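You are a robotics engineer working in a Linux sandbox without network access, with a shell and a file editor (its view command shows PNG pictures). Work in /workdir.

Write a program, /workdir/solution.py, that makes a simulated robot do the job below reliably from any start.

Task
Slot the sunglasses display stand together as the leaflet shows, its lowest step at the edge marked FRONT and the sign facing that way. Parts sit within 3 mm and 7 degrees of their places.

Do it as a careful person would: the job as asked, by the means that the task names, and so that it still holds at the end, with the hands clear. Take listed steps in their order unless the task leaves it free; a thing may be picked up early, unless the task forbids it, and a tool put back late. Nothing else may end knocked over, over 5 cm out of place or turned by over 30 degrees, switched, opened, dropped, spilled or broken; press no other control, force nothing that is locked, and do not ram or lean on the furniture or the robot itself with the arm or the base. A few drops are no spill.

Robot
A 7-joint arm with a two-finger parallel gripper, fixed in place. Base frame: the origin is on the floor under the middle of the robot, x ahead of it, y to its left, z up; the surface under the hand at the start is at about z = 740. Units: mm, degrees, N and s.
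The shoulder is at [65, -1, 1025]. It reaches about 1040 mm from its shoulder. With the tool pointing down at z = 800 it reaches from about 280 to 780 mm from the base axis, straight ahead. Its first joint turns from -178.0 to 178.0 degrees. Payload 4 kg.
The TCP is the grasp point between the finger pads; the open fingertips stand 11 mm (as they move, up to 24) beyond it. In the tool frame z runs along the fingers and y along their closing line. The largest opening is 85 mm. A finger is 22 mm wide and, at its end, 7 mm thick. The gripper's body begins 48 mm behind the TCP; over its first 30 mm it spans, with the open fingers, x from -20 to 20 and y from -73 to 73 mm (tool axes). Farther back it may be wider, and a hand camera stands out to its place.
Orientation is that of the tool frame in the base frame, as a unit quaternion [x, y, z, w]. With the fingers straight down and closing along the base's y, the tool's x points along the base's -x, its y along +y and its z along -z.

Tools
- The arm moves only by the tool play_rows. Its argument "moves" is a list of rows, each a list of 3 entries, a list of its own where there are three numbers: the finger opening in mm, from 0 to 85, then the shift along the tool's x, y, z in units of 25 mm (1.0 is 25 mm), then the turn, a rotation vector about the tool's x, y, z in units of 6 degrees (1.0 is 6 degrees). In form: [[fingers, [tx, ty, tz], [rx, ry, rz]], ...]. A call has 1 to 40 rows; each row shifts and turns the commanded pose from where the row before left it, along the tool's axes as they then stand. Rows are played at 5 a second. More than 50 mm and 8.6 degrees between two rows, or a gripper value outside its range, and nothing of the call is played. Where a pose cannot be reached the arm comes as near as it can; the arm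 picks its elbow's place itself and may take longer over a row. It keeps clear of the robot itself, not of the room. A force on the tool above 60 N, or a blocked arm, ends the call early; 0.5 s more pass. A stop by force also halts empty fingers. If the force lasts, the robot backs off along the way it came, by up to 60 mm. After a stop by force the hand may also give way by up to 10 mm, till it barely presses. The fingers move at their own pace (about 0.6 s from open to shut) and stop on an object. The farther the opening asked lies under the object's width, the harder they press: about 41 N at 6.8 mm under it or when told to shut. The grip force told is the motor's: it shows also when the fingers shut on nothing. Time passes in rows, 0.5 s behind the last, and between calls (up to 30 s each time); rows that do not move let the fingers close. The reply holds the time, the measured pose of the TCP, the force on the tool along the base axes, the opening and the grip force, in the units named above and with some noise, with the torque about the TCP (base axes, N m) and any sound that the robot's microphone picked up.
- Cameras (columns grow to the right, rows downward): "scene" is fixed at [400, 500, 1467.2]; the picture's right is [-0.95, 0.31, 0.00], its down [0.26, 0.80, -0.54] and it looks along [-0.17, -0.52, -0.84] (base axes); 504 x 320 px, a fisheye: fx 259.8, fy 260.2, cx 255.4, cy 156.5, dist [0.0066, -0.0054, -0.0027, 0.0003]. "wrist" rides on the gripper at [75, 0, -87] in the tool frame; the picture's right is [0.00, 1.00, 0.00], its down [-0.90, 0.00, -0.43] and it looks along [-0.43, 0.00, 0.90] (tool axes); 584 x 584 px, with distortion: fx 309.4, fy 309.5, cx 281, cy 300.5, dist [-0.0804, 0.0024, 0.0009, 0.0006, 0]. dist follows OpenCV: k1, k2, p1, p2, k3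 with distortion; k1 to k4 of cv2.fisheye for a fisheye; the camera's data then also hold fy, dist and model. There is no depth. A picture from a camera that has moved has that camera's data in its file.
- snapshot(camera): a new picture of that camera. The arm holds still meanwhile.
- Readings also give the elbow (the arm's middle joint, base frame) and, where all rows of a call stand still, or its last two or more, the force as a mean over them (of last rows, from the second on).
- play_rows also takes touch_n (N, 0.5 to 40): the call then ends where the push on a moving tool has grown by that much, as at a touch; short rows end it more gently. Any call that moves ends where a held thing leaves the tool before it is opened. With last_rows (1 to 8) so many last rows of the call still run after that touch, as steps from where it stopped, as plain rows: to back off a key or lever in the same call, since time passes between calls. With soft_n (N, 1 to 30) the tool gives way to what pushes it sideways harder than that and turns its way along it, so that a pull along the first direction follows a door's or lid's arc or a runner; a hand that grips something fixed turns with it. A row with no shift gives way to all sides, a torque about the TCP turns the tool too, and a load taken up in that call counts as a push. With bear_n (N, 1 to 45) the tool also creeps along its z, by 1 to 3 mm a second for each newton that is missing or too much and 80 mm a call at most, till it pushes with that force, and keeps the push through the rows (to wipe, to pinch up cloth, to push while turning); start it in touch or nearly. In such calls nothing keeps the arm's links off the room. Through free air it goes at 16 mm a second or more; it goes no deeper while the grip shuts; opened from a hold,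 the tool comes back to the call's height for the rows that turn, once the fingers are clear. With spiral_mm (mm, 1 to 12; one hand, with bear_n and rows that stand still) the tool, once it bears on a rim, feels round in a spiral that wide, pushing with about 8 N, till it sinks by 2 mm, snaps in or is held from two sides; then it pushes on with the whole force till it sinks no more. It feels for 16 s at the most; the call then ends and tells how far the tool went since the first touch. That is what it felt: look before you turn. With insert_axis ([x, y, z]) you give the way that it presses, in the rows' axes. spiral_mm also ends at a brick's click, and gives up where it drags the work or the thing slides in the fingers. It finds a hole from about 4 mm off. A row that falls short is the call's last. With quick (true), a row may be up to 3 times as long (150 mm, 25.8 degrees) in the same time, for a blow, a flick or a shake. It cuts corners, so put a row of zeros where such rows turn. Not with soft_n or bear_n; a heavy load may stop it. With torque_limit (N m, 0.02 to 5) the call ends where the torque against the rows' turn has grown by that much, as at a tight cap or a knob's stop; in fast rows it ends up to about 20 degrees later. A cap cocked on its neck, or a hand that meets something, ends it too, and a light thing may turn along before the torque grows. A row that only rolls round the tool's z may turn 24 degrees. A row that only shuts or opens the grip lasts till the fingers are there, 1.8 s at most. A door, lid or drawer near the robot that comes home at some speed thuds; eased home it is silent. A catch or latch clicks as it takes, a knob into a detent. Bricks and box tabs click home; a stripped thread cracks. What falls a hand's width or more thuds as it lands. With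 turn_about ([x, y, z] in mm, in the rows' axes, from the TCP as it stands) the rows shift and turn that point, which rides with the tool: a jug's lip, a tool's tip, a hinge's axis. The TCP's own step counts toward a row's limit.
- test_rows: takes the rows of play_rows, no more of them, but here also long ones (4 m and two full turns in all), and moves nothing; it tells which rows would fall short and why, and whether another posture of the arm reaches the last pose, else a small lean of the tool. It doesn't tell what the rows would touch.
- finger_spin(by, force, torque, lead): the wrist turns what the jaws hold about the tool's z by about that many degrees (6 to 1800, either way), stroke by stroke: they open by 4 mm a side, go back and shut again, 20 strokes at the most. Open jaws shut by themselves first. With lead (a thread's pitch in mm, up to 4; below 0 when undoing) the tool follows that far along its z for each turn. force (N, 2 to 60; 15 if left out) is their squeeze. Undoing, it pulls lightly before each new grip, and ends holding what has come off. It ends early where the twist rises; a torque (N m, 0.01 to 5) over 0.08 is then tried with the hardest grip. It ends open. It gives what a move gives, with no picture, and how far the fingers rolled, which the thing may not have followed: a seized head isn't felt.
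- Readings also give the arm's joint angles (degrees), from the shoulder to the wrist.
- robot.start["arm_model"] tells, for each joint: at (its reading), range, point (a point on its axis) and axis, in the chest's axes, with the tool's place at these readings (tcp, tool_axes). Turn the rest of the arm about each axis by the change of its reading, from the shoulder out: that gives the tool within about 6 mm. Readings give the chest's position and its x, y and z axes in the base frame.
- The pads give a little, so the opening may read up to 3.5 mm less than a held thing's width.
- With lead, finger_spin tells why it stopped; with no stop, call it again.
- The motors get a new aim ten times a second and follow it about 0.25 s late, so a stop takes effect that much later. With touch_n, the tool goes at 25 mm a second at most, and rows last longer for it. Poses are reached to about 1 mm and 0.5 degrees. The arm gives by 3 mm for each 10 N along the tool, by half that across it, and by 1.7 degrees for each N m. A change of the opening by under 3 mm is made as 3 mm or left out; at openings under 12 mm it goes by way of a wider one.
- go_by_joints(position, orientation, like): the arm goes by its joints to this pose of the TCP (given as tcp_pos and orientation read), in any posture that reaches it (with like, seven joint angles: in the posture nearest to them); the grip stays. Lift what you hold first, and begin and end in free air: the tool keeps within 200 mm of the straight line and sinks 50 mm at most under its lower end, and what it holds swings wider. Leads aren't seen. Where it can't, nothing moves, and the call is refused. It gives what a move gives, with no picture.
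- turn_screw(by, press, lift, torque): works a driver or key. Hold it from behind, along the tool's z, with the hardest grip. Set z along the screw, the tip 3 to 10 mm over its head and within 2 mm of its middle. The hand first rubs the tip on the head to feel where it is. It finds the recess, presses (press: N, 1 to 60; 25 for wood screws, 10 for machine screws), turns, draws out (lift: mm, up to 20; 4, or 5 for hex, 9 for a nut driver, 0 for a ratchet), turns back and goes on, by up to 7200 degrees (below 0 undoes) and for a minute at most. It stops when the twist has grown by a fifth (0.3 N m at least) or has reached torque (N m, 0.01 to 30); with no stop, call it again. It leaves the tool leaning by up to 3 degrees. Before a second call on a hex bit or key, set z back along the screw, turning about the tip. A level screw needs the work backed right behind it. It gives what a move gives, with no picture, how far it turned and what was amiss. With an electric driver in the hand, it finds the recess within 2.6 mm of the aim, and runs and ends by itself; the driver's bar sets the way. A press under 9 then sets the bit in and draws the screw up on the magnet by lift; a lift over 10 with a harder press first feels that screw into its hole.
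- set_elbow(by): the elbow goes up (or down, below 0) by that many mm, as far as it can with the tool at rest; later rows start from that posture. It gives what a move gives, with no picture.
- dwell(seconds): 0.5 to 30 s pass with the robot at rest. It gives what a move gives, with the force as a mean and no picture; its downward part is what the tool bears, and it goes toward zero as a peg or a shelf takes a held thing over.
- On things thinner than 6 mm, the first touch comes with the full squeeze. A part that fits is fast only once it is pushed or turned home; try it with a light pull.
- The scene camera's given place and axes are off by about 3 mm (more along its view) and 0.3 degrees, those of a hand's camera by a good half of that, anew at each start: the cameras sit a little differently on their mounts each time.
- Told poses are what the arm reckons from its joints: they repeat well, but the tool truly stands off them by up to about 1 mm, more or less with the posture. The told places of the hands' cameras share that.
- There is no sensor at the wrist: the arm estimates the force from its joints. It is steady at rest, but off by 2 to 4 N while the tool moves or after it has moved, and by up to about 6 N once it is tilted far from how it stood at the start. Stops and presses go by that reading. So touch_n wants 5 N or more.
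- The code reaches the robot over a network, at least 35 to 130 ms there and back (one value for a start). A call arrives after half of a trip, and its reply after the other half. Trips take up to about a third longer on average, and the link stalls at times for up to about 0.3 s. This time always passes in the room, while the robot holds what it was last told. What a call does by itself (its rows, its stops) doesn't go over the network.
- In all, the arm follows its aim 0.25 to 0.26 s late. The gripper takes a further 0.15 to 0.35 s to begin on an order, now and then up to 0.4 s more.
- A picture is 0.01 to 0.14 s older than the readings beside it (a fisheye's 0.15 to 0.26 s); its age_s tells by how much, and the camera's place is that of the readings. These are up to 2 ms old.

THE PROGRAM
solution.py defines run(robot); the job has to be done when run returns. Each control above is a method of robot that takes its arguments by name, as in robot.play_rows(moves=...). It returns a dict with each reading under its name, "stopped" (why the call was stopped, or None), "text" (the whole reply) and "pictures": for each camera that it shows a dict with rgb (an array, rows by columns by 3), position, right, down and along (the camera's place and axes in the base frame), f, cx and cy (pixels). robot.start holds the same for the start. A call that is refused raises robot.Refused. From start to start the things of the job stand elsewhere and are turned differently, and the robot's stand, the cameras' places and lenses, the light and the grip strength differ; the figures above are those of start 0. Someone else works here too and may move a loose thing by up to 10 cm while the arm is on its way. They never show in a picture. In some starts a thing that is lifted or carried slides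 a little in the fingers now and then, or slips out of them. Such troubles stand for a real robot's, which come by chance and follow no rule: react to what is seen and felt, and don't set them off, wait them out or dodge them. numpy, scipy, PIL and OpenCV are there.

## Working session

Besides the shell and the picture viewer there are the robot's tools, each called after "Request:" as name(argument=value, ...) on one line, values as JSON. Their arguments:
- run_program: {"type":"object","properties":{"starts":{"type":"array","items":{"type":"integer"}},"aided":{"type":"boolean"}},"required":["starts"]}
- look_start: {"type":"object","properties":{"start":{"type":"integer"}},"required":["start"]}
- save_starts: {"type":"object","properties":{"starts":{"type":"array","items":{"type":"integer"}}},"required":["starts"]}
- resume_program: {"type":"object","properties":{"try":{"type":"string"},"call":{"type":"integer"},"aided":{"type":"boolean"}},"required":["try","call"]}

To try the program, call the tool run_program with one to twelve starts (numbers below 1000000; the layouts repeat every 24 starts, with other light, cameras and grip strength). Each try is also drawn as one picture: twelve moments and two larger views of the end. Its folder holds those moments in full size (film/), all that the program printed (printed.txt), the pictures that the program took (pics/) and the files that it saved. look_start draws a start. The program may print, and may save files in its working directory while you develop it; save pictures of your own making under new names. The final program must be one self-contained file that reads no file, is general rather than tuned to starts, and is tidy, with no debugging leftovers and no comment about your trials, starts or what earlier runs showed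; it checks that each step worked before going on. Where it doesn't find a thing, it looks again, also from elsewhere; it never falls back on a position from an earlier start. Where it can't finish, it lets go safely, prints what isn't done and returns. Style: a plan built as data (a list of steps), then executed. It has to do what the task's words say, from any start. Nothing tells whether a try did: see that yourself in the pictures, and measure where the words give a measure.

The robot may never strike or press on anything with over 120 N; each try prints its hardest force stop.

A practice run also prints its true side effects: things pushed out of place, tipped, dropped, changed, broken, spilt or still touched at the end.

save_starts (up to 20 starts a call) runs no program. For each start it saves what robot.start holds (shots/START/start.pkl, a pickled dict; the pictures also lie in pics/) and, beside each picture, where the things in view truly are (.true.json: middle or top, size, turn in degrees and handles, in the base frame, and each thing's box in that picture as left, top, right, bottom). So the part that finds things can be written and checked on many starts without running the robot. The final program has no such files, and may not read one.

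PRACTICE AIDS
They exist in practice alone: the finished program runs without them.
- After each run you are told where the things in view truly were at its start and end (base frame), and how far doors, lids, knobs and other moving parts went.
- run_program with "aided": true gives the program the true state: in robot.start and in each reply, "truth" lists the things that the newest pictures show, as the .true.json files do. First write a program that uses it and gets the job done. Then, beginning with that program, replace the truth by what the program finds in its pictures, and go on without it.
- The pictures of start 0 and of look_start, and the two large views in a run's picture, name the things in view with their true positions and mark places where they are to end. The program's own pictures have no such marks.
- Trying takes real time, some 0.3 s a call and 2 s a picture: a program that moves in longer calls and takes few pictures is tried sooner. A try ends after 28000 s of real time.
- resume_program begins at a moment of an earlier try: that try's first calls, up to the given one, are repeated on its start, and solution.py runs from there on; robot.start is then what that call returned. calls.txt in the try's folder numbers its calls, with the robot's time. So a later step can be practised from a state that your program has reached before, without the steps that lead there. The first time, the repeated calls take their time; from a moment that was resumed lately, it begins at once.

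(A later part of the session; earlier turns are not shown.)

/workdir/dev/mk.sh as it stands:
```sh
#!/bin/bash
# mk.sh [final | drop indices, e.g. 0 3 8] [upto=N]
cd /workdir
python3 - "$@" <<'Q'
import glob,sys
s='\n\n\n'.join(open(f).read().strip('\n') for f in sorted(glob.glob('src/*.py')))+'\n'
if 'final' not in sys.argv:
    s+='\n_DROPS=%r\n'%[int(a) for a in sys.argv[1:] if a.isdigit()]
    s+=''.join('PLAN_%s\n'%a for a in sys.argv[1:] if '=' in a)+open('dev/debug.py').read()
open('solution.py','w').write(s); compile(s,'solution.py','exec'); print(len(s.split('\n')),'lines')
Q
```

Request:
run_program(starts=[256,258,259])

```text
start 256: the program ran to its end; ended at 148 s after 108 calls; force stops 0; side effects: none; picture: runs/046_start256/film.png
truly, at the start (base frame, mm): stepped side middle [183.0, 641.0, 838.0], turned -148.0 degrees; stepped side middle [251.0, 683.0, 838.0], turned -148.0 degrees; cross rail middle [567.0, 171.0, 767.0], turned -39.0 degrees; red nose rest middle [377.0, 234.0, 750.0], turned -55.0 degrees; cross rail middle [604.0, 216.0, 767.0], turned -39.0 degrees; yellow nose rest middle [498.0, 122.0, 772.0], turned -66.0 degrees; cross rail middle [640.0, 261.0, 767.0], turned -39.0 degrees; blue nose rest middle [733.0, 124.0, 750.0], turned -104.0 degrees; header sign middle [111.0, 596.0, 785.0], turned -58.0 degrees; display base middle [406.0, 413.0, 749.0], turned -45.0 degrees; left display stand parts board middle [179.0, 638.0, 757.0], turned -58.0 degrees; right display stand parts board middle [580.0, 187.0, 751.0], turned -39.0 degrees; display stand leaflet middle [587.0, 633.0, 873.0], turned -46.0 degrees
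truly, at the end (base frame, mm): stepped side middle [455.0, 363.0, 832.0], turned -45.0 degrees; stepped side middle [356.0, 462.0, 832.0], turned -45.0 degrees; cross rail middle [567.0, 171.0, 767.0], turned -39.0 degrees; red nose rest middle [377.0, 234.0, 750.0], turned -55.0 degrees; cross rail middle [604.0, 216.0, 767.0], turned -39.0 degrees; yellow nose rest middle [498.0, 122.0, 772.0], turned -66.0 degrees; cross rail middle [640.0, 261.0, 767.0], turned -39.0 degrees; blue nose rest middle [733.0, 124.0, 750.0], turned -104.0 degrees; header sign middle [111.0, 596.0, 785.0], turned -58.0 degrees; right display stand parts board middle [580.0, 187.0, 751.0], turned -39.0 degrees; display base middle [406.0, 413.0, 749.0], turned -45.0 degrees
Not done: lowest rail, middle rail, top rail, red nose rest, yellow nose rest, blue nose rest, sign

start 258: the program ran to its end; ended at 141 s after 96 calls; force stops 0; side effects: none; picture: runs/046_start258/film.png
truly, at the start (base frame, mm): stepped side middle [77.0, 732.0, 838.0], turned -129.0 degrees; stepped side middle [127.0, 794.0, 838.0], turned -129.0 degrees; cross rail middle [546.0, 245.0, 767.0], turned -55.0 degrees; red nose rest middle [497.0, 178.0, 772.0], turned 73.0 degrees; cross rail middle [594.0, 278.0, 767.0], turned -55.0 degrees; yellow nose rest middle [426.0, 196.0, 750.0], turned 131.0 degrees; cross rail middle [641.0, 312.0, 767.0], turned -55.0 degrees; blue nose rest middle [517.0, 219.0, 772.0], turned -69.0 degrees; header sign middle [23.0, 666.0, 785.0], turned -39.0 degrees; display base middle [300.0, 519.0, 749.0], turned -45.0 degrees; left display stand parts board middle [73.0, 728.0, 757.0], turned -39.0 degrees
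truly, at the end (base frame, mm): stepped side middle [250.0, 569.0, 832.0], turned -45.0 degrees; stepped side middle [349.0, 469.0, 832.0], turned -45.0 degrees; cross rail middle [546.0, 245.0, 767.0], turned -55.0 degrees; red nose rest middle [497.0, 178.0, 772.0], turned 73.0 degrees; cross rail middle [594.0, 278.0, 767.0], turned -55.0 degrees; yellow nose rest middle [426.0, 196.0, 750.0], turned 131.0 degrees; cross rail middle [641.0, 312.0, 767.0], turned -55.0 degrees; blue nose rest middle [517.0, 219.0, 772.0], turned -69.0 degrees; header sign middle [23.0, 666.0, 785.0], turned -39.0 degrees; right display stand parts board middle [563.0, 256.0, 751.0], turned -55.0 degrees
Not done: lowest rail, middle rail, top rail, red nose rest, yellow nose rest, blue nose rest, sign

start 259: the program ran to its end; ended at 241 s after 168 calls; force stops 0; side effects: none; picture: runs/046_start259/film.png
truly, at the start (base frame, mm): stepped side middle [163.0, 653.0, 838.0], turned -129.0 degrees; stepped side middle [212.0, 716.0, 838.0], turned -129.0 degrees; cross rail middle [546.0, 207.0, 767.0], turned -41.0 degrees; red nose rest middle [542.0, 82.0, 772.0], turned -63.0 degrees; cross rail middle [585.0, 251.0, 767.0], turned -41.0 degrees; yellow nose rest middle [616.0, 399.0, 750.0], turned 113.0 degrees; cross rail middle [623.0, 294.0, 767.0], turned -41.0 degrees; blue nose rest middle [511.0, 125.0, 772.0], turned 10.0 degrees; header sign middle [110.0, 587.0, 785.0], turned -39.0 degrees; right display stand parts board middle [560.0, 222.0, 751.0], turned -41.0 degrees; display base middle [371.0, 448.0, 749.0], turned -45.0 degrees
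truly, at the end (base frame, mm): stepped side middle [321.0, 498.0, 832.0], turned -45.0 degrees; stepped side middle [420.0, 399.0, 832.0], turned -45.0 degrees; cross rail middle [546.0, 207.0, 767.0], turned -41.0 degrees; red nose rest middle [542.0, 82.0, 772.0], turned -63.0 degrees; cross rail middle [585.0, 251.0, 767.0], turned -41.0 degrees; yellow nose rest middle [616.0, 399.0, 750.0], turned 113.0 degrees; cross rail middle [623.0, 294.0, 767.0], turned -41.0 degrees; blue nose rest middle [511.0, 125.0, 772.0], turned 10.0 degrees; header sign middle [112.0, 579.0, 785.0], turned -41.0 degrees; right display stand parts board middle [560.0, 222.0, 751.0], turned -41.0 degrees; display base middle [371.0, 448.0, 749.0], turned -45.0 degrees
right side: there is no clear way for the hand
Not done: lowest rail, middle rail, top rail, red nose rest, yellow nose rest, blue nose rest, sign
```

```bash
cd /workdir; cp final_v9.py solution.py; python3 - <<'Q'
from PIL import Image, ImageDraw
def sheet(run,ids,out):
    W=420
    im=Image.new('RGB',(W*4,W*((len(ids)+3)//4)))
    for k,i in enumerate(ids):
        p=Image.open(f'runs/{run}/pics/{i:03d}_wrist.png').convert('RGB').resize((W,W))
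        ImageDraw.Draw(p).text((4,4),str(i),fill=(255,0,0))
        im.paste(p,(W*(k%4),W*(k//4)))
    im.save(out)
sheet('045_start258',[52,67,90,94,102,120,141,143],'dev/a.png')
Q
cut -c1-230 runs/046_start259/log.txt | sed -n '60,260p' | grep -v "fit \|look#" | head -120
```

```text
  62.0   text out of reach, approached as far as the arm can: row 1
  65.4   went 2 [367. 544. 940.] q [ 42.  48. -20.  60.  -6.  71.  82.] w 24.9
  65.4   hold [ 1.27  0.24 -1.01] [-0.21 -0.38  0.08]
  67.8   play glide<feel<put 4  z 922.9 aim 923.6 F [0.4, -1.7, -0.5] w 24.9 30.3 []
  71.5   text stopped in row 12: the force on the tool changed by as much as was asked; the commanded pose now lies on the row's line, as far along as the tool got
  71.5   play glide<feel<lower 15 stopped in row 12: the force on the tool changed by as much as was ask z 907.9 aim 894.6 F [-0.4, -0.1, 0.0] w 24.9 29.3 []
  72.7   play glide<lower<put 3  z 907.9 aim 903.9 F [-0.9, -1.4, 5.8] w 24.9 29.4 []
  73.6   play glide<lower<put 2  z 907.9 aim 907.2 F [-0.5, -0.4, 2.2] w 24.9 29.7 []
  73.6   lower True above home 1.3
  74.6   text mean force: [-0.34, 0.18, 0.65]
  74.6   grip 40 -> 39.9 0.1
  76.2   text mean force: [-0.27, 0.28, -0.21]
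  77.7 DONE left side
  77.7 transfer right side lean [25.  0.] > [25.  0.] w 24 40 tcp in part [ 66.  -1. 162.] lift [ 0.  0. 32.] to stand [420. 399. 747.] up [0. 0. 1.]
  79.0   text mean force: [1.12, -1.52, -1.53]
  79.0   grip 40 -> 39.9 0.1
  83.5   swing follow [0.5 0.4] [71. 36.  1. 76. -1. 45.  3.] 
  84.8   swing follow [0.4 0.2] [ 72.  36.  -1.  75.   5.  45. -10.] 
  86.0   went 1 [247. 655. 968.] q [ 83.  39.   8.  69.   8.  50. -31.] w 39.9
  86.0   took True
  89.9   play glide<feel<take 11  z 913.0 aim 913.8 F [1.5, 0.2, -0.2] w 39.9 0.1 []
  91.1   text mean force: [0.74, 0.16, -1.26]
  91.1   grip 0 -> 24.9 29.3
  91.8   play glide<feel<take 1  z 913.6 aim 913.5 F [0.6, 0.7, -1.7] w 24.9 29.9 []
  93.7   play glide<feel<lift 6  z 945.5 aim 945.5 F [-1.1, -0.6, -1.2] w 24.9 29.5 []
 100.4   NOT REACHED follow<travel<aim_at [2.7 0.4] [ 388.   459.4 1000.4] [385.95 459.25 998.57] [ 20.1  33.7 -37.   81.6  -2.1  56.   58.4] [ 42.44  28.64   0.    82.88 -26.36  59.94  76.31] chest axes: [[1.0, 0.0, 0.0], [0.0, 1
 102.2   text out of reach, approached as far as the arm can: row 1
 102.2   went 2 [ 388.  459. 1000.] q [ 37.  29.  -8.  82. -22.  59.  74.] w 25.5
 102.2 unwinding [ 37.  29.  -8.  82. -22.  59.  74.]
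 103.5   swing unwind [0.5 0.1] [ 41.  27.  -2.  75. -24.  69.  71.] 
 103.5 UNWOUND [ 41.  27.  -2.  75. -24.  69.  71.]
 105.9   NOT REACHED follow<travel<aim_at [2.2 0.3] [469.  444.4 941.1] [467.15 445.04 940.1 ] [ 31.2  48.3  -8.5  57.8 -19.   78.8 102.4] [ 35.14  47.46   0.    58.98 -25.22  79.28 105.88] chest axes: [[1.0, 0.0, 0.0], [0.0, 1.0,
 105.9   went 1 [469. 444. 941.] q [ 31.  48.  -8.  58. -19.  79. 102.] w 25.2
 105.9 unwinding [ 31.  48.  -8.  58. -19.  79. 102.]
 107.2   swing unwind [0.4 0.3] [ 34.  46.  -2.  51. -23.  88. 101.] 
 107.2 UNWOUND [ 34.  46.  -2.  51. -23.  88. 101.]
 107.2 TROUBLE travel<aim_at<put<carry there is no clear way for the hand
 107.2 TROUBLE measure_hold<free_hand<carry_out<run the side does not show in the fingers
 115.4   text out of reach, approached as far as the arm can: row 1
 116.3   text out of reach, approached as far as the arm can: row 1
 118.7   text out of reach, approached as far as the arm can: row 1
 119.6   text out of reach, approached as far as the arm can: row 1
 123.0   text out of reach, approached as far as the arm can: row 1
 123.0   went 2 [373. 353. 940.] q [  72.   33.   14.   88.   18.   68. -113.] w 25.2
 123.0   hold [0.88 0.34 8.75] [ 1.38 13.28  0.21]
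 124.8   went 1 [373. 354. 948.] q [  62.   29.    9.   87.    8.   67. -102.] w 25.2
 124.8   hold [-8.16 -0.71 16.8 ] [2.01 9.72 0.03]
 126.7   went 1 [380. 349. 966.] q [ 53.  28.   7.  84.  -1.  71. -92.] w 25.2
 126.7   hold [-0.06  0.05 -0.02] [-0.    0.1  -0.03]
 129.0   play glide<feel<put 4  z 950.9 aim 951.5 F [0.6, 0.6, 1.0] w 25.2 30.1 []
 134.8   text stopped in row 11: the force on the tool changed by as much as was asked; the commanded pose now lies on the row's line, as far along as the tool got
 134.8   play glide<feel<lower 15 stopped in row 11: the force on the tool changed by as much as was ask z 936.5 aim 922.5 F [-0.4, -1.2, 0.9] w 25.2 29.9 []
 135.9   play glide<lower<put 3  z 936.5 aim 932.5 F [-1.8, -2.6, 8.7] w 25.2 30.2 []
 136.9   play glide<lower<put 2  z 936.5 aim 935.8 F [0.8, 0.2, 3.5] w 25.2 29.6 []
 136.9   lower True above home 2.0
 138.1   text mean force: [0.36, 0.32, 1.36]
 138.1   grip 40 -> 39.9 0.0
 139.7   text mean force: [0.49, 0.67, 0.3]
 142.2   text mean force: [0.85, -0.26, -0.4]
 142.2   grip 30 -> 30.0 0.0
 150.1   text out of reach, approached as far as the arm can: row 1
 150.1   went 1 [  98.  578. 1076.] q [ 84.  28.  -6.  66.   6.  73. -14.] w 30.0
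 153.8   went 1 [ 308.  362. 1064.] q [ 60.   4.   4. 102.   1.  54.  -4.] w 30.0
 157.4   went 1 [ 461.  185. 1069.] q [ 43.   7.  18.  98.   2.  60. -15.] w 30.0
 157.4   plate_places side 3 [1.72, 1.72, 1.72] [419.1 399.3 831.9] [ 0. -0.  1.]
 157.4   slow plate_places 6.0
 171.2   went 1 [293. 482. 960.] q [ 92.  32.  15.  90.  31.  57. -98.] w 30.0
 173.9   went 1 [ 379.  473. 1010.] q [ 54.  39.  -2.  57.  -0.  85. -46.] w 30.0
 173.9   plate_places side 2 [1.68, 1.68, 1.67] [420.  398.9 831.5] [-0. -0.  1.]
 173.9   slow plate_places 4.4
 173.9   settle side True [420.  398.9 831.5] up [-0. -0.  1.]
 173.9   slow settle_plate 4.4
 173.9   survey [('base', [369.0, 449.0], -45), ('wall', [784.0, 34.0], -45), ('leaflet', [517.0, 608.0], -55), ('rail board', [559.0, 223.0], -41), ('side board', [163.0, 639.0], -41)] [('sign', [110.0, 579.0, 785.0]), ('rail', [
 173.9   slow survey 14.7
 173.9 transfer right side lean [15. -0.] > [15.  0.] w 24 40 tcp in part [ 66.  -1. 162.] lift [ 0.  0. 32.] to stand [418. 400. 747.] up [0. 0. 1.]
 180.4   text mean force: [-0.79, 0.09, -0.42]
 180.4   grip 40 -> 39.9 0.1
 183.7   went 1 [363. 362. 966.] q [  70.   28.   16.   87.    7.   68. -103.] w 39.9
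 183.7   took True
 187.4   play glide<feel<take 11  z 906.8 aim 907.6 F [-0.3, 0.7, -0.2] w 39.9 0.0 []
 188.8   text mean force: [-0.41, 0.7, 0.02]
 188.8   grip 0 -> 24.9 30.2
 189.6   play glide<feel<take 1  z 907.2 aim 907.2 F [-0.5, 0.6, 0.1] w 24.9 29.8 []
 191.4   play glide<feel<lift 6  z 938.8 aim 939.2 F [0.6, 0.6, 0.0] w 24.9 29.7 []
 203.6   text out of reach, approached as far as the arm can: row 1
 203.6   went 2 [465. 446. 940.] q [ 35.  46. -12.  59.  -7.  76.  94.] w 24.9
 203.6   hold [ 1.53  0.21 -1.63] [-0.19 -0.09 -0.14]
 206.2   play glide<feel<put 4  z 922.3 aim 923.1 F [0.0, 0.4, -0.5] w 24.9 29.7 []
 212.3   text stopped in row 12: the force on the tool changed by as much as was asked; the commanded pose now lies on the row's line, as far along as the tool got
 212.3   play glide<feel<lower 15 stopped in row 12: the force on the tool changed by as much as was ask z 907.2 aim 894.1 F [0.9, -0.1, 0.4] w 24.9 30.0 []
 213.5   play glide<lower<put 3  z 907.2 aim 903.2 F [0.0, -1.2, 6.2] w 24.9 30.0 []
 214.4   play glide<lower<put 2  z 907.2 aim 906.5 F [0.2, 0.4, 2.2] w 24.9 30.3 []
 214.4   lower True above home 1.1
 215.6   text mean force: [0.37, -0.16, 0.87]
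 215.6   grip 40 -> 39.9 0.1
 217.2   text mean force: [0.26, -0.22, -0.53]
 218.7 DONE right side
 220.3   text mean force: [-0.49, 1.1, -1.25]
 220.3   grip 30 -> 30.0 0.0
```

View /workdir/dev/a.png

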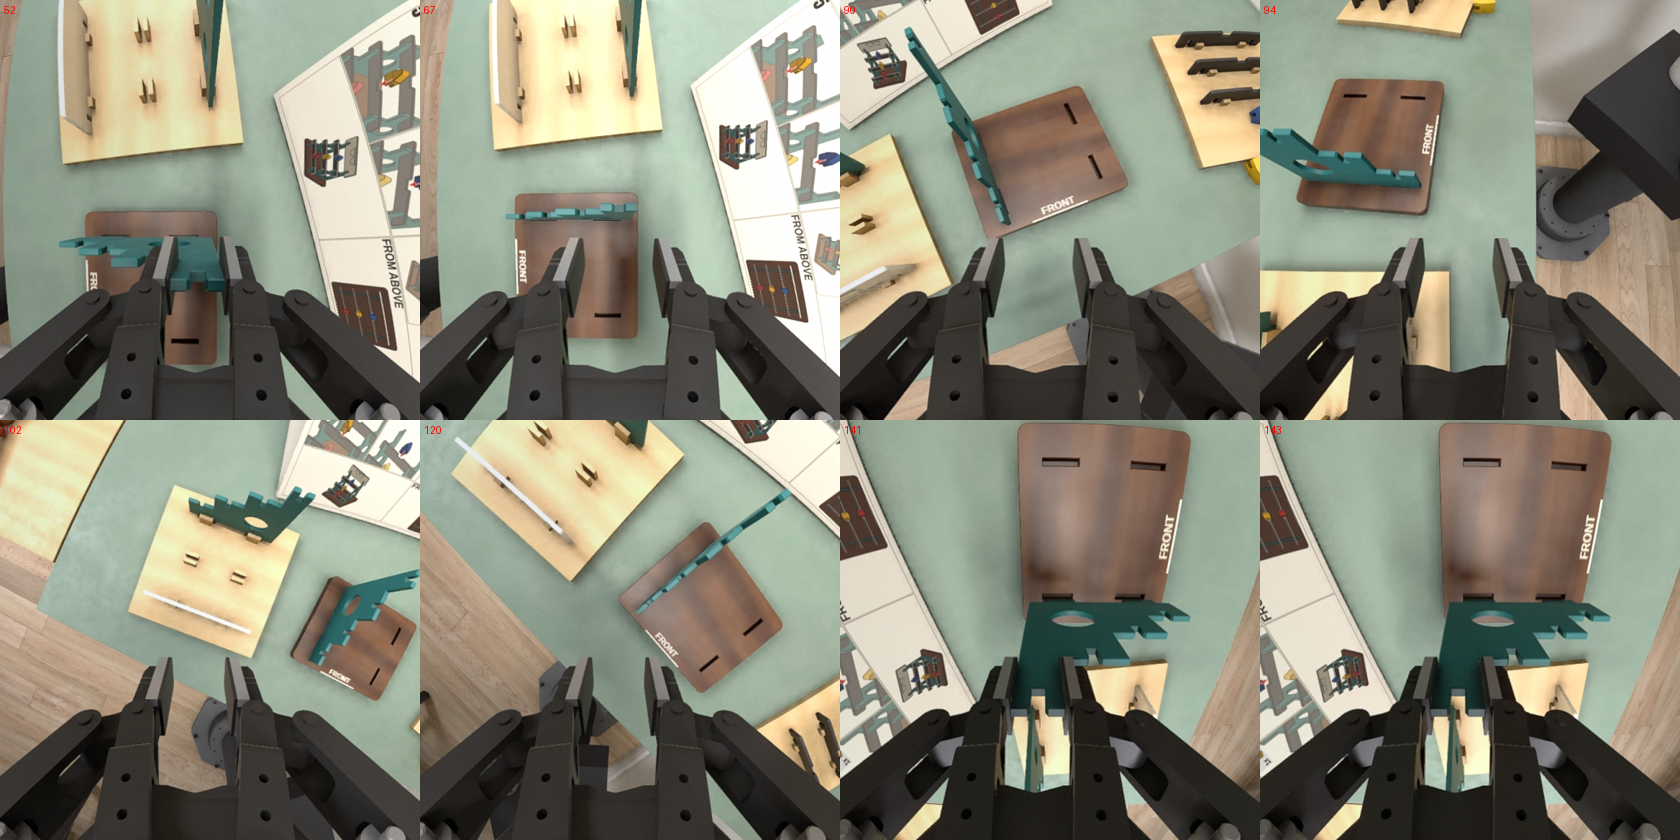

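```bash
cd /workdir; cut -c1-260 runs/046_start259/log.txt | awk '$1>=84 && $1<=128'; cat src/40_arm.py
```

```text
  84.8   swing follow [0.4 0.2] [ 72.  36.  -1.  75.   5.  45. -10.] 
  86.0   went 1 [247. 655. 968.] q [ 83.  39.   8.  69.   8.  50. -31.] w 39.9
  86.0 look#11 reach_for<carry<advance
  86.0   fit reach_for SIDE 1 [0.83 0.24 0.02 0.15 0.03 0.13] 291 0.84 0.43 ok
  86.0   took True
  89.9   play glide<feel<take 11  z 913.0 aim 913.8 F [1.5, 0.2, -0.2] w 39.9 0.1 []
  91.1   text mean force: [0.74, 0.16, -1.26]
  91.1   grip 0 -> 24.9 29.3
  91.8   play glide<feel<take 1  z 913.6 aim 913.5 F [0.6, 0.7, -1.7] w 24.9 29.9 []
  93.7   play glide<feel<lift 6  z 945.5 aim 945.5 F [-1.1, -0.6, -1.2] w 24.9 29.5 []
  93.7 look#12 lift<take<carry
  93.7   fit has_moved SIDE_BOARD 1 [-0.02 -0.21  0.    0.    0.    0.02] 115 0.91 0.84 ok
 100.4   NOT REACHED follow<travel<aim_at [2.7 0.4] [ 388.   459.4 1000.4] [385.95 459.25 998.57] [ 20.1  33.7 -37.   81.6  -2.1  56.   58.4] [ 42.44  28.64   0.    82.88 -26.36  59.94  76.31] chest axes: [[1.0, 0.0, 0.0], [0.0, 1.0, 0.0002], [0.0, -0.0002, 1.
 102.2   text out of reach, approached as far as the arm can: row 1
 102.2   went 2 [ 388.  459. 1000.] q [ 37.  29.  -8.  82. -22.  59.  74.] w 25.5
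 102.2 unwinding [ 37.  29.  -8.  82. -22.  59.  74.]
 103.5   swing unwind [0.5 0.1] [ 41.  27.  -2.  75. -24.  69.  71.] 
 103.5 UNWOUND [ 41.  27.  -2.  75. -24.  69.  71.]
 105.9   NOT REACHED follow<travel<aim_at [2.2 0.3] [469.  444.4 941.1] [467.15 445.04 940.1 ] [ 31.2  48.3  -8.5  57.8 -19.   78.8 102.4] [ 35.14  47.46   0.    58.98 -25.22  79.28 105.88] chest axes: [[1.0, 0.0, 0.0], [0.0, 1.0, 0.0001], [0.0, -0.0001, 1.0]]
 105.9   went 1 [469. 444. 941.] q [ 31.  48.  -8.  58. -19.  79. 102.] w 25.2
 105.9 unwinding [ 31.  48.  -8.  58. -19.  79. 102.]
 107.2   swing unwind [0.4 0.3] [ 34.  46.  -2.  51. -23.  88. 101.] 
 107.2 UNWOUND [ 34.  46.  -2.  51. -23.  88. 101.]
 107.2 TROUBLE travel<aim_at<put<carry there is no clear way for the hand
 107.2 look#13 free_hand<carry_out<run
 107.2   fit hold [-0.08  0.03 -0.02 -0.49  0.22 -0.43] 257 0.17 0.13
 107.2   fit hold [-0.66 -0.06  0.62  0.31  3.51  0.51] 277 0.21 0.14
 107.2   fit hold [ 6.34  0.16  1.8   1.5  15.42 -0.65] 363 0.56 0.33
 107.2   fit hold [ 6.28  0.18  2.    1.4   0.42 -0.8 ] 361 0.54 0.33
 107.2   fit hold [-8.27 -0.   -1.35  0.14 -3.7  -0.32] 105 0.44 0.22
 107.2 TROUBLE measure_hold<free_hand<carry_out<run the side does not show in the fingers
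 115.4   text out of reach, approached as far as the arm can: row 1
 116.3   text out of reach, approached as far as the arm can: row 1
 118.7   text out of reach, approached as far as the arm can: row 1
 119.6   text out of reach, approached as far as the arm can: row 1
 123.0   text out of reach, approached as far as the arm can: row 1
 123.0   went 2 [373. 353. 940.] q [  72.   33.   14.   88.   18.   68. -113.] w 25.2
 123.0 look#14 aim_at<put<free_hand
 123.0   fit hold [ 0.08  0.3   0.   -0.58 -1.03 -0.4 ] 251 0.18 0.12
 123.0   fit hold [ 1.81 -0.04 -0.14  0.61  2.18 -0.18] 281 0.24 0.19
 123.0   fit hold [ 5.31  0.24  7.05  1.34 13.28 -0.39] 351 0.61 0.34
 123.0   fit hold [ 5.41  0.23  8.67  1.56 -1.73 -0.59] 355 0.63 0.39
 123.0   fit hold [ 3.63  0.02  8.71 -0.33  2.24 -0.41] 206 0.21 0.21
 123.0   hold [0.88 0.34 8.75] [ 1.38 13.28  0.21]
 123.0   fit has_moved BASE 1 [-0.68  0.06  0.    0.    0.   -0.07] 41 1.0 1.0 ok
 124.8   went 1 [373. 354. 948.] q [  62.   29.    9.   87.    8.   67. -102.] w 25.2
 124.8 look#15 aim_at<put<free_hand
 124.8   fit hold [-0.08 -0.09 -0.07  0.75 -0.19  0.69] 354 0.19 0.13
 124.8   fit hold [ 2.47 -0.12  2.66  0.37  0.72  0.48] 361 0.24 0.24
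 124.8   fit hold [-2.24 -0.41 13.62  1.23  9.28 -0.6 ] 378 0.76 0.45
 124.8   fit hold [-3.86 -0.85 17.92  1.91 -5.28 -0.64] 376 0.91 0.74
 124.8   fit hold [-3.66 -0.77 17.37  1.93 24.65 -0.16] 380 0.86 0.73
 124.8   hold [-8.16 -0.71 16.8 ] [2.01 9.72 0.03]
 124.8   fit has_moved BASE 1 [-0.99 -0.2   0.    0.    0.    0.08] 95 0.97 0.94 ok
 126.7   went 1 [380. 349. 966.] q [ 53.  28.   7.  84.  -1.  71. -92.] w 25.2
 126.7 look#16 aim_at<put<free_hand
 126.7   fit hold [-0.06  0.05 -0.01 -0.01  0.1  -0.03] 377 0.91 0.76
 126.7   hold [-0.06  0.05 -0.02] [-0.    0.1  -0.03]
 126.7   fit has_moved BASE 1 [ 0.53 -0.04  0.    0.    0.   -0.01] 124 0.97 0.96 ok
# ---------------------------------------------------------------- the arm

TOUCH = 6.0
SWIVEL = 22.0
# With the wrist bent less than this, rows let the elbow drift, so the arm goes by its joints.
STRAIGHT_WRIST = 45.0
JOINT_STRIDE = np.array((8, 8, 8, 8, 18, 18, 18))


class Kinematics:
    """The arm with its elbow straight above the line from shoulder to wrist."""

    def __init__(self, start):
        model = start["arm_model"]
        points = np.array(model["point"]) + start["chest position"]
        self.shoulder = np.r_[points[0, :2], points[1, 2]]
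        self.upper = np.linalg.norm(points[3] - self.shoulder)
        self.fore = np.linalg.norm(points[5] - points[3])
        self.hand = np.linalg.norm(np.array(model["tcp"]) - model["point"][5])
        ranges = np.array(model["range"], float) + np.outer((6, 1, 0, 0, 31, 0, 21), (1, -1))
        self.lowest, self.highest = ranges.T
        self.lowest[[1, 3, 5]] = -6, 8, 20

    def bearing(self, point):
        return yaw_of(point[:2] - self.shoulder[:2])

    def wrist(self, tools):
        return tools[..., :3, 3] - self.hand * tools[..., :3, 2]

    def joints(self, tools):
        """Joint angles for one tool pose or an array of them."""
        x, y, z = np.moveaxis(self.wrist(tools) - self.shoulder, -1, 0)
        excess = x * x + y * y + z * z - self.upper ** 2 - self.fore ** 2
        bend = np.arccos(np.clip(excess / (2 * self.upper * self.fore), -1, 1))
        rise = np.arctan2(self.fore * np.sin(bend), self.upper + self.fore * np.cos(bend))
        swing, pitch = np.arctan2(y, x), np.arctan2(np.hypot(x, y), z) - rise
        c, s, up, out = np.cos(swing), np.sin(swing), np.cos(pitch + bend), np.sin(pitch + bend)
        forearm = np.array([[up * c, up * s, -out], [-s, c, 0 * c], [out * c, out * s, up]])
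        left = np.einsum("ij...,...jk->ik...", forearm, tools[..., :3, :3])
        roll, spin = np.arctan2(left[1, 2], left[0, 2]), np.arctan2(-left[2, 1], left[2, 0])
        tilt = np.arccos(np.clip(left[2, 2], -1, 1))
        return np.degrees(np.array([swing, pitch, 0 * c, bend, -roll, tilt, -spin]).T)

    def tool(self, joints):
        """The tool's pose at any joint angles."""
        swing, pitch, swivel, bend, roll, tilt, spin = joints
        upper = flat(*self.shoulder, swing) @ pose(turn=pitch * Y) @ pose(self.upper * Z, -swivel * Z)
        fore = upper @ pose(turn=bend * Y) @ pose(self.fore * Z, -roll * Z)
        return fore @ pose(turn=tilt * Y) @ pose(self.hand * Z, (180 - spin) * Z)

    def stretches(self, start, goal):
        """Cuts a straight way into stretches; gives the end of each, and whether it is to go by joints."""
        distance, angle = gap(start, goal)
        count = int(way_length(start, goal) / 6) + 1
        tools = np.array([between(start, goal, k / count) for k in range(count + 1)])
        joints = self.joints(tools)
        strides = (np.abs(np.diff(joints, axis=0)) / JOINT_STRIDE).max(1)
        for by_joints, steps in itertools.groupby(range(count), lambda k: joints[k + 1, 5] < STRAIGHT_WRIST):
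            steps = np.array(list(steps))
            sums = np.cumsum(np.maximum(by_joints * strides[steps], max(distance / 300, angle / 35) / count))
            for total in np.linspace(0, sums[-1], int(sums[-1]) + 2)[1:]:
                yield tools[steps[np.abs(sums - total).argmin()] + 1], by_joints

    def ease(self, joints):
        """How many degrees the joints keep from their ends, and elbow and wrist from straight."""
        return np.minimum(joints - self.lowest, self.highest - joints).min(-1)

    def forearm(self, tool, joints):
        """Points along the forearm."""
        elbow = apply(flat(*self.shoulder, joints[0]) @ pose(turn=(0, joints[1], 0)), Z * self.upper)
        return np.linspace(elbow, self.wrist(tool), 8)


class Arm:
    """Moves the hand and keeps track of its pose, its aim and its opening."""

    def __init__(self, robot):
        self.robot = robot
        self.model = Kinematics(robot.start)
        self.correction = np.eye(4)
        self.order, self.stuck = 85.0, False
        self.note(robot.start)
        self.aim = self.tool

    def note(self, reply):
        self.reading = reply
        self.tool = pose_of(Rotation.from_quat(reply["orientation"]).as_matrix(), reply["tcp_pos"])
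        self.joints, self.opening = np.array(reply["joint angles"]), reply["grip_width"]
        return reply["stopped"]

    def play(self, poses, **options):
        """Plays one row to each pose; gives the reason for a stop, or None."""
        for first in range(0, len(poses), 40):
            batch = [self.aim] + poses[first:first + 40]
            steps = [inverse(a) @ b for a, b in zip(batch, batch[1:])]
            rows = [[float(self.order), (s[:3, 3] / 25).tolist(), (turn_of(s) / 6).tolist()]
                    for s in steps]
            stopped = self.note(self.robot.play_rows(moves=rows, **options))
            self.aim = batch[-1]
            if stopped and "row's line" in stopped:
                self.aim = min((between(a, b, k) for a, b in zip(batch, batch[1:])
                                for k in np.linspace(0, 1, 11)), key=lambda p: gap(p, self.tool)[0])
            elif stopped or options.keys() & {"bear_n", "soft_n"}:
                self.aim = self.tool
            if stopped:
                return stopped
        return None

    def glide(self, goal, step, **options):
        distance, angle = gap(self.aim, goal)
        count = int(max(distance / step, angle / 7)) + 1
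        return self.play([between(self.aim, goal, (k + 1) / count) for k in range(count)], **options)

    def reach(self, goal, step=30.0):
        """A straight move through free air; tells whether it arrived."""
        for _ in range(2):
            stopped = self.glide(goal, step)
            if stopped and "robot's body" not in stopped:
                raise Trouble(f"a move was {stopped}")
            distance, angle = gap(self.tool, goal)
            self.stuck = distance > 2 or angle > 1.2
            self.aim = between(self.aim, self.tool, 1 if self.stuck else 0.15)
            if not self.stuck:
                return True
        return False

    def move(self, goal, step=30.0):
        if not self.reach(goal, step):
            raise Trouble("the hand did not get to its place")

    def settle(self, goal):
        """Goes to a goal close by, and corrects what is left of the distance."""
        for _ in range(4):
            if gap(goal, self.tool)[0] > 0.3:
                self.play([shifted(self.aim, goal[:3, 3] - self.tool[:3, 3])])

    def cramped(self, goal):
        """Whether the arm is stuck, or its wrist turned over or too near an end for the way to the goal."""
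        roll, tilt, spin = self.joints[4:]
        twisted = tilt < 0 or max(abs(roll), abs(spin)) > 171
        beyond = self.model.ease(self.model.joints(self.tool)) < -2
        return self.stuck or (twisted or beyond) and way_length(self.aim, goal) > 40

    def follow(self, path):
        """Goes along a path in short stretches with the elbow up; tells whether it got to the end."""
        for goal in path:
            for end, by_joints in self.model.stretches(self.aim, goal):
                if self.cramped(path[-1]):
                    return False
                if not (by_joints and way_length(self.aim, path[-1]) > 15 and self.swing(end)):
                    self.reach(end)
                for _ in range(2):
                    if abs(self.joints[2]) > SWIVEL:
                        self.note(self.robot.set_elbow(by=150))
        return not self.stuck

    def feel(self, goal, step=2.0, force=TOUCH):
        """Goes slowly toward the goal; tells whether something was touched."""
        stopped = self.glide(goal, step=step, touch_n=force)
        if stopped and "force" not in stopped:
            raise Trouble(f"a move was {stopped}")
        return bool(stopped)

    def holds(self, width):
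        """Whether the fingers are shut on something of this width."""
        if self.order == 0 and self.reading["finger_force"] < 8:
            self.grip(0)
        return self.order == 0 and abs(self.opening - width) < 3.5

    def grip(self, opening):
        self.order = opening
        self.play([self.aim])

    def rest(self, seconds):
        self.note(self.robot.dwell(seconds=seconds))

    def swing(self, goal, joints=None):
        """Goes by the joints, into the given posture or that with the elbow up; tells whether it did."""
        joints = self.model.joints(goal) if joints is None else joints
        try:
            stopped = self.note(self.robot.go_by_joints(
                position=goal[:3, 3].tolist(), like=joints.tolist(),
                orientation=Rotation.from_matrix(goal[:3, :3]).as_quat().tolist()))
        except self.robot.Refused:
            return False
        arrived = gap(goal, self.tool)[0] < 3
        self.aim, self.stuck = goal if arrived else self.tool, False
        if stopped:
            raise Trouble(f"a move was {stopped}")
        return arrived

    def look(self):
        view = View(self.robot.snapshot(camera="wrist")["pictures"]["wrist"], self.tool, self.opening)
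        view.camera = view.told @ self.correction
        return view
```

View /workdir/runs/046_start259/film.png

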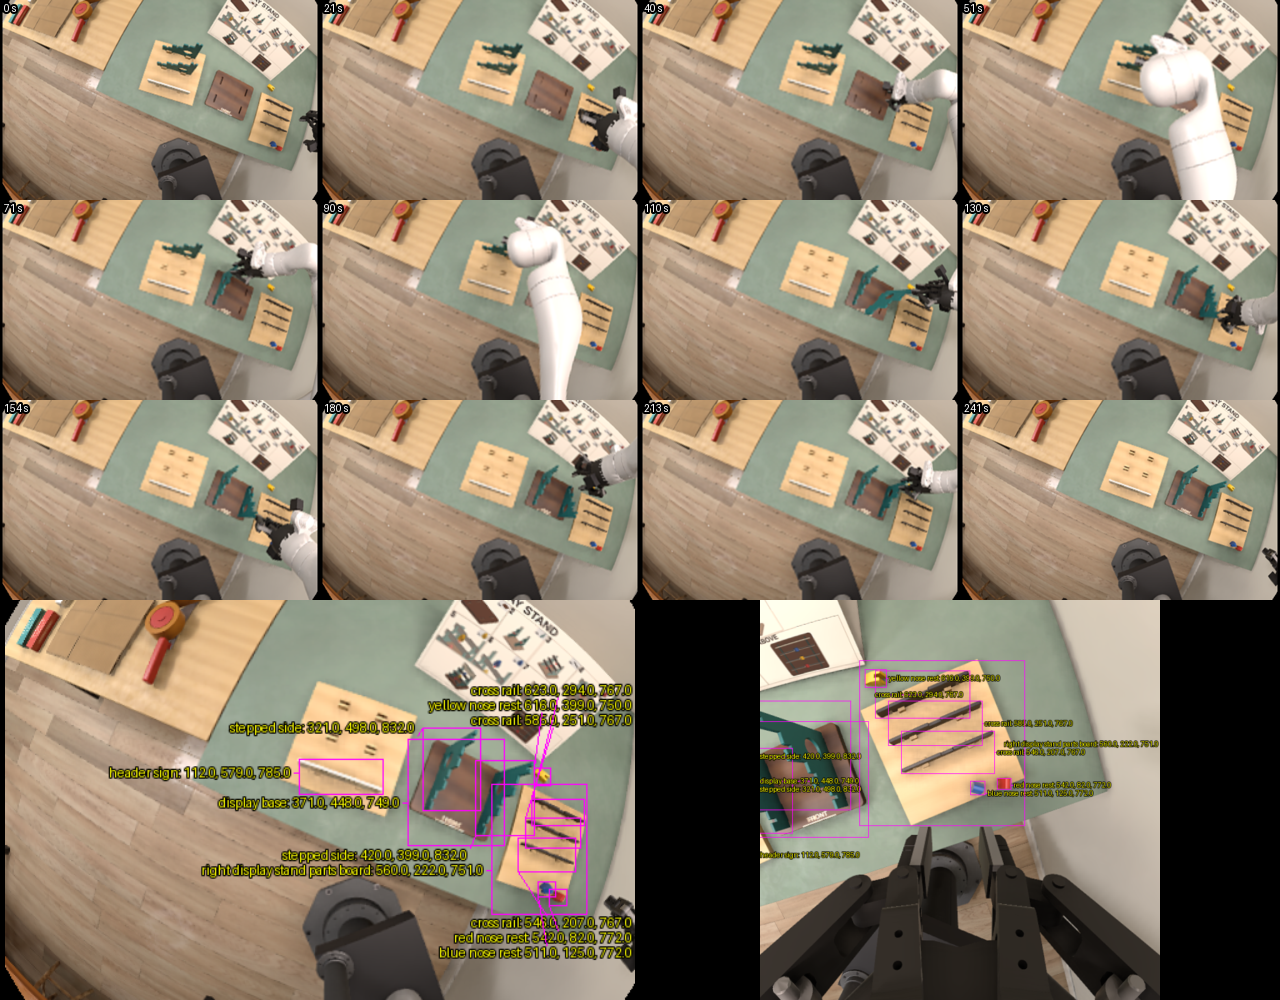

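```bash
cd /workdir; dev/mk.sh
```

```text
2577 lines
```

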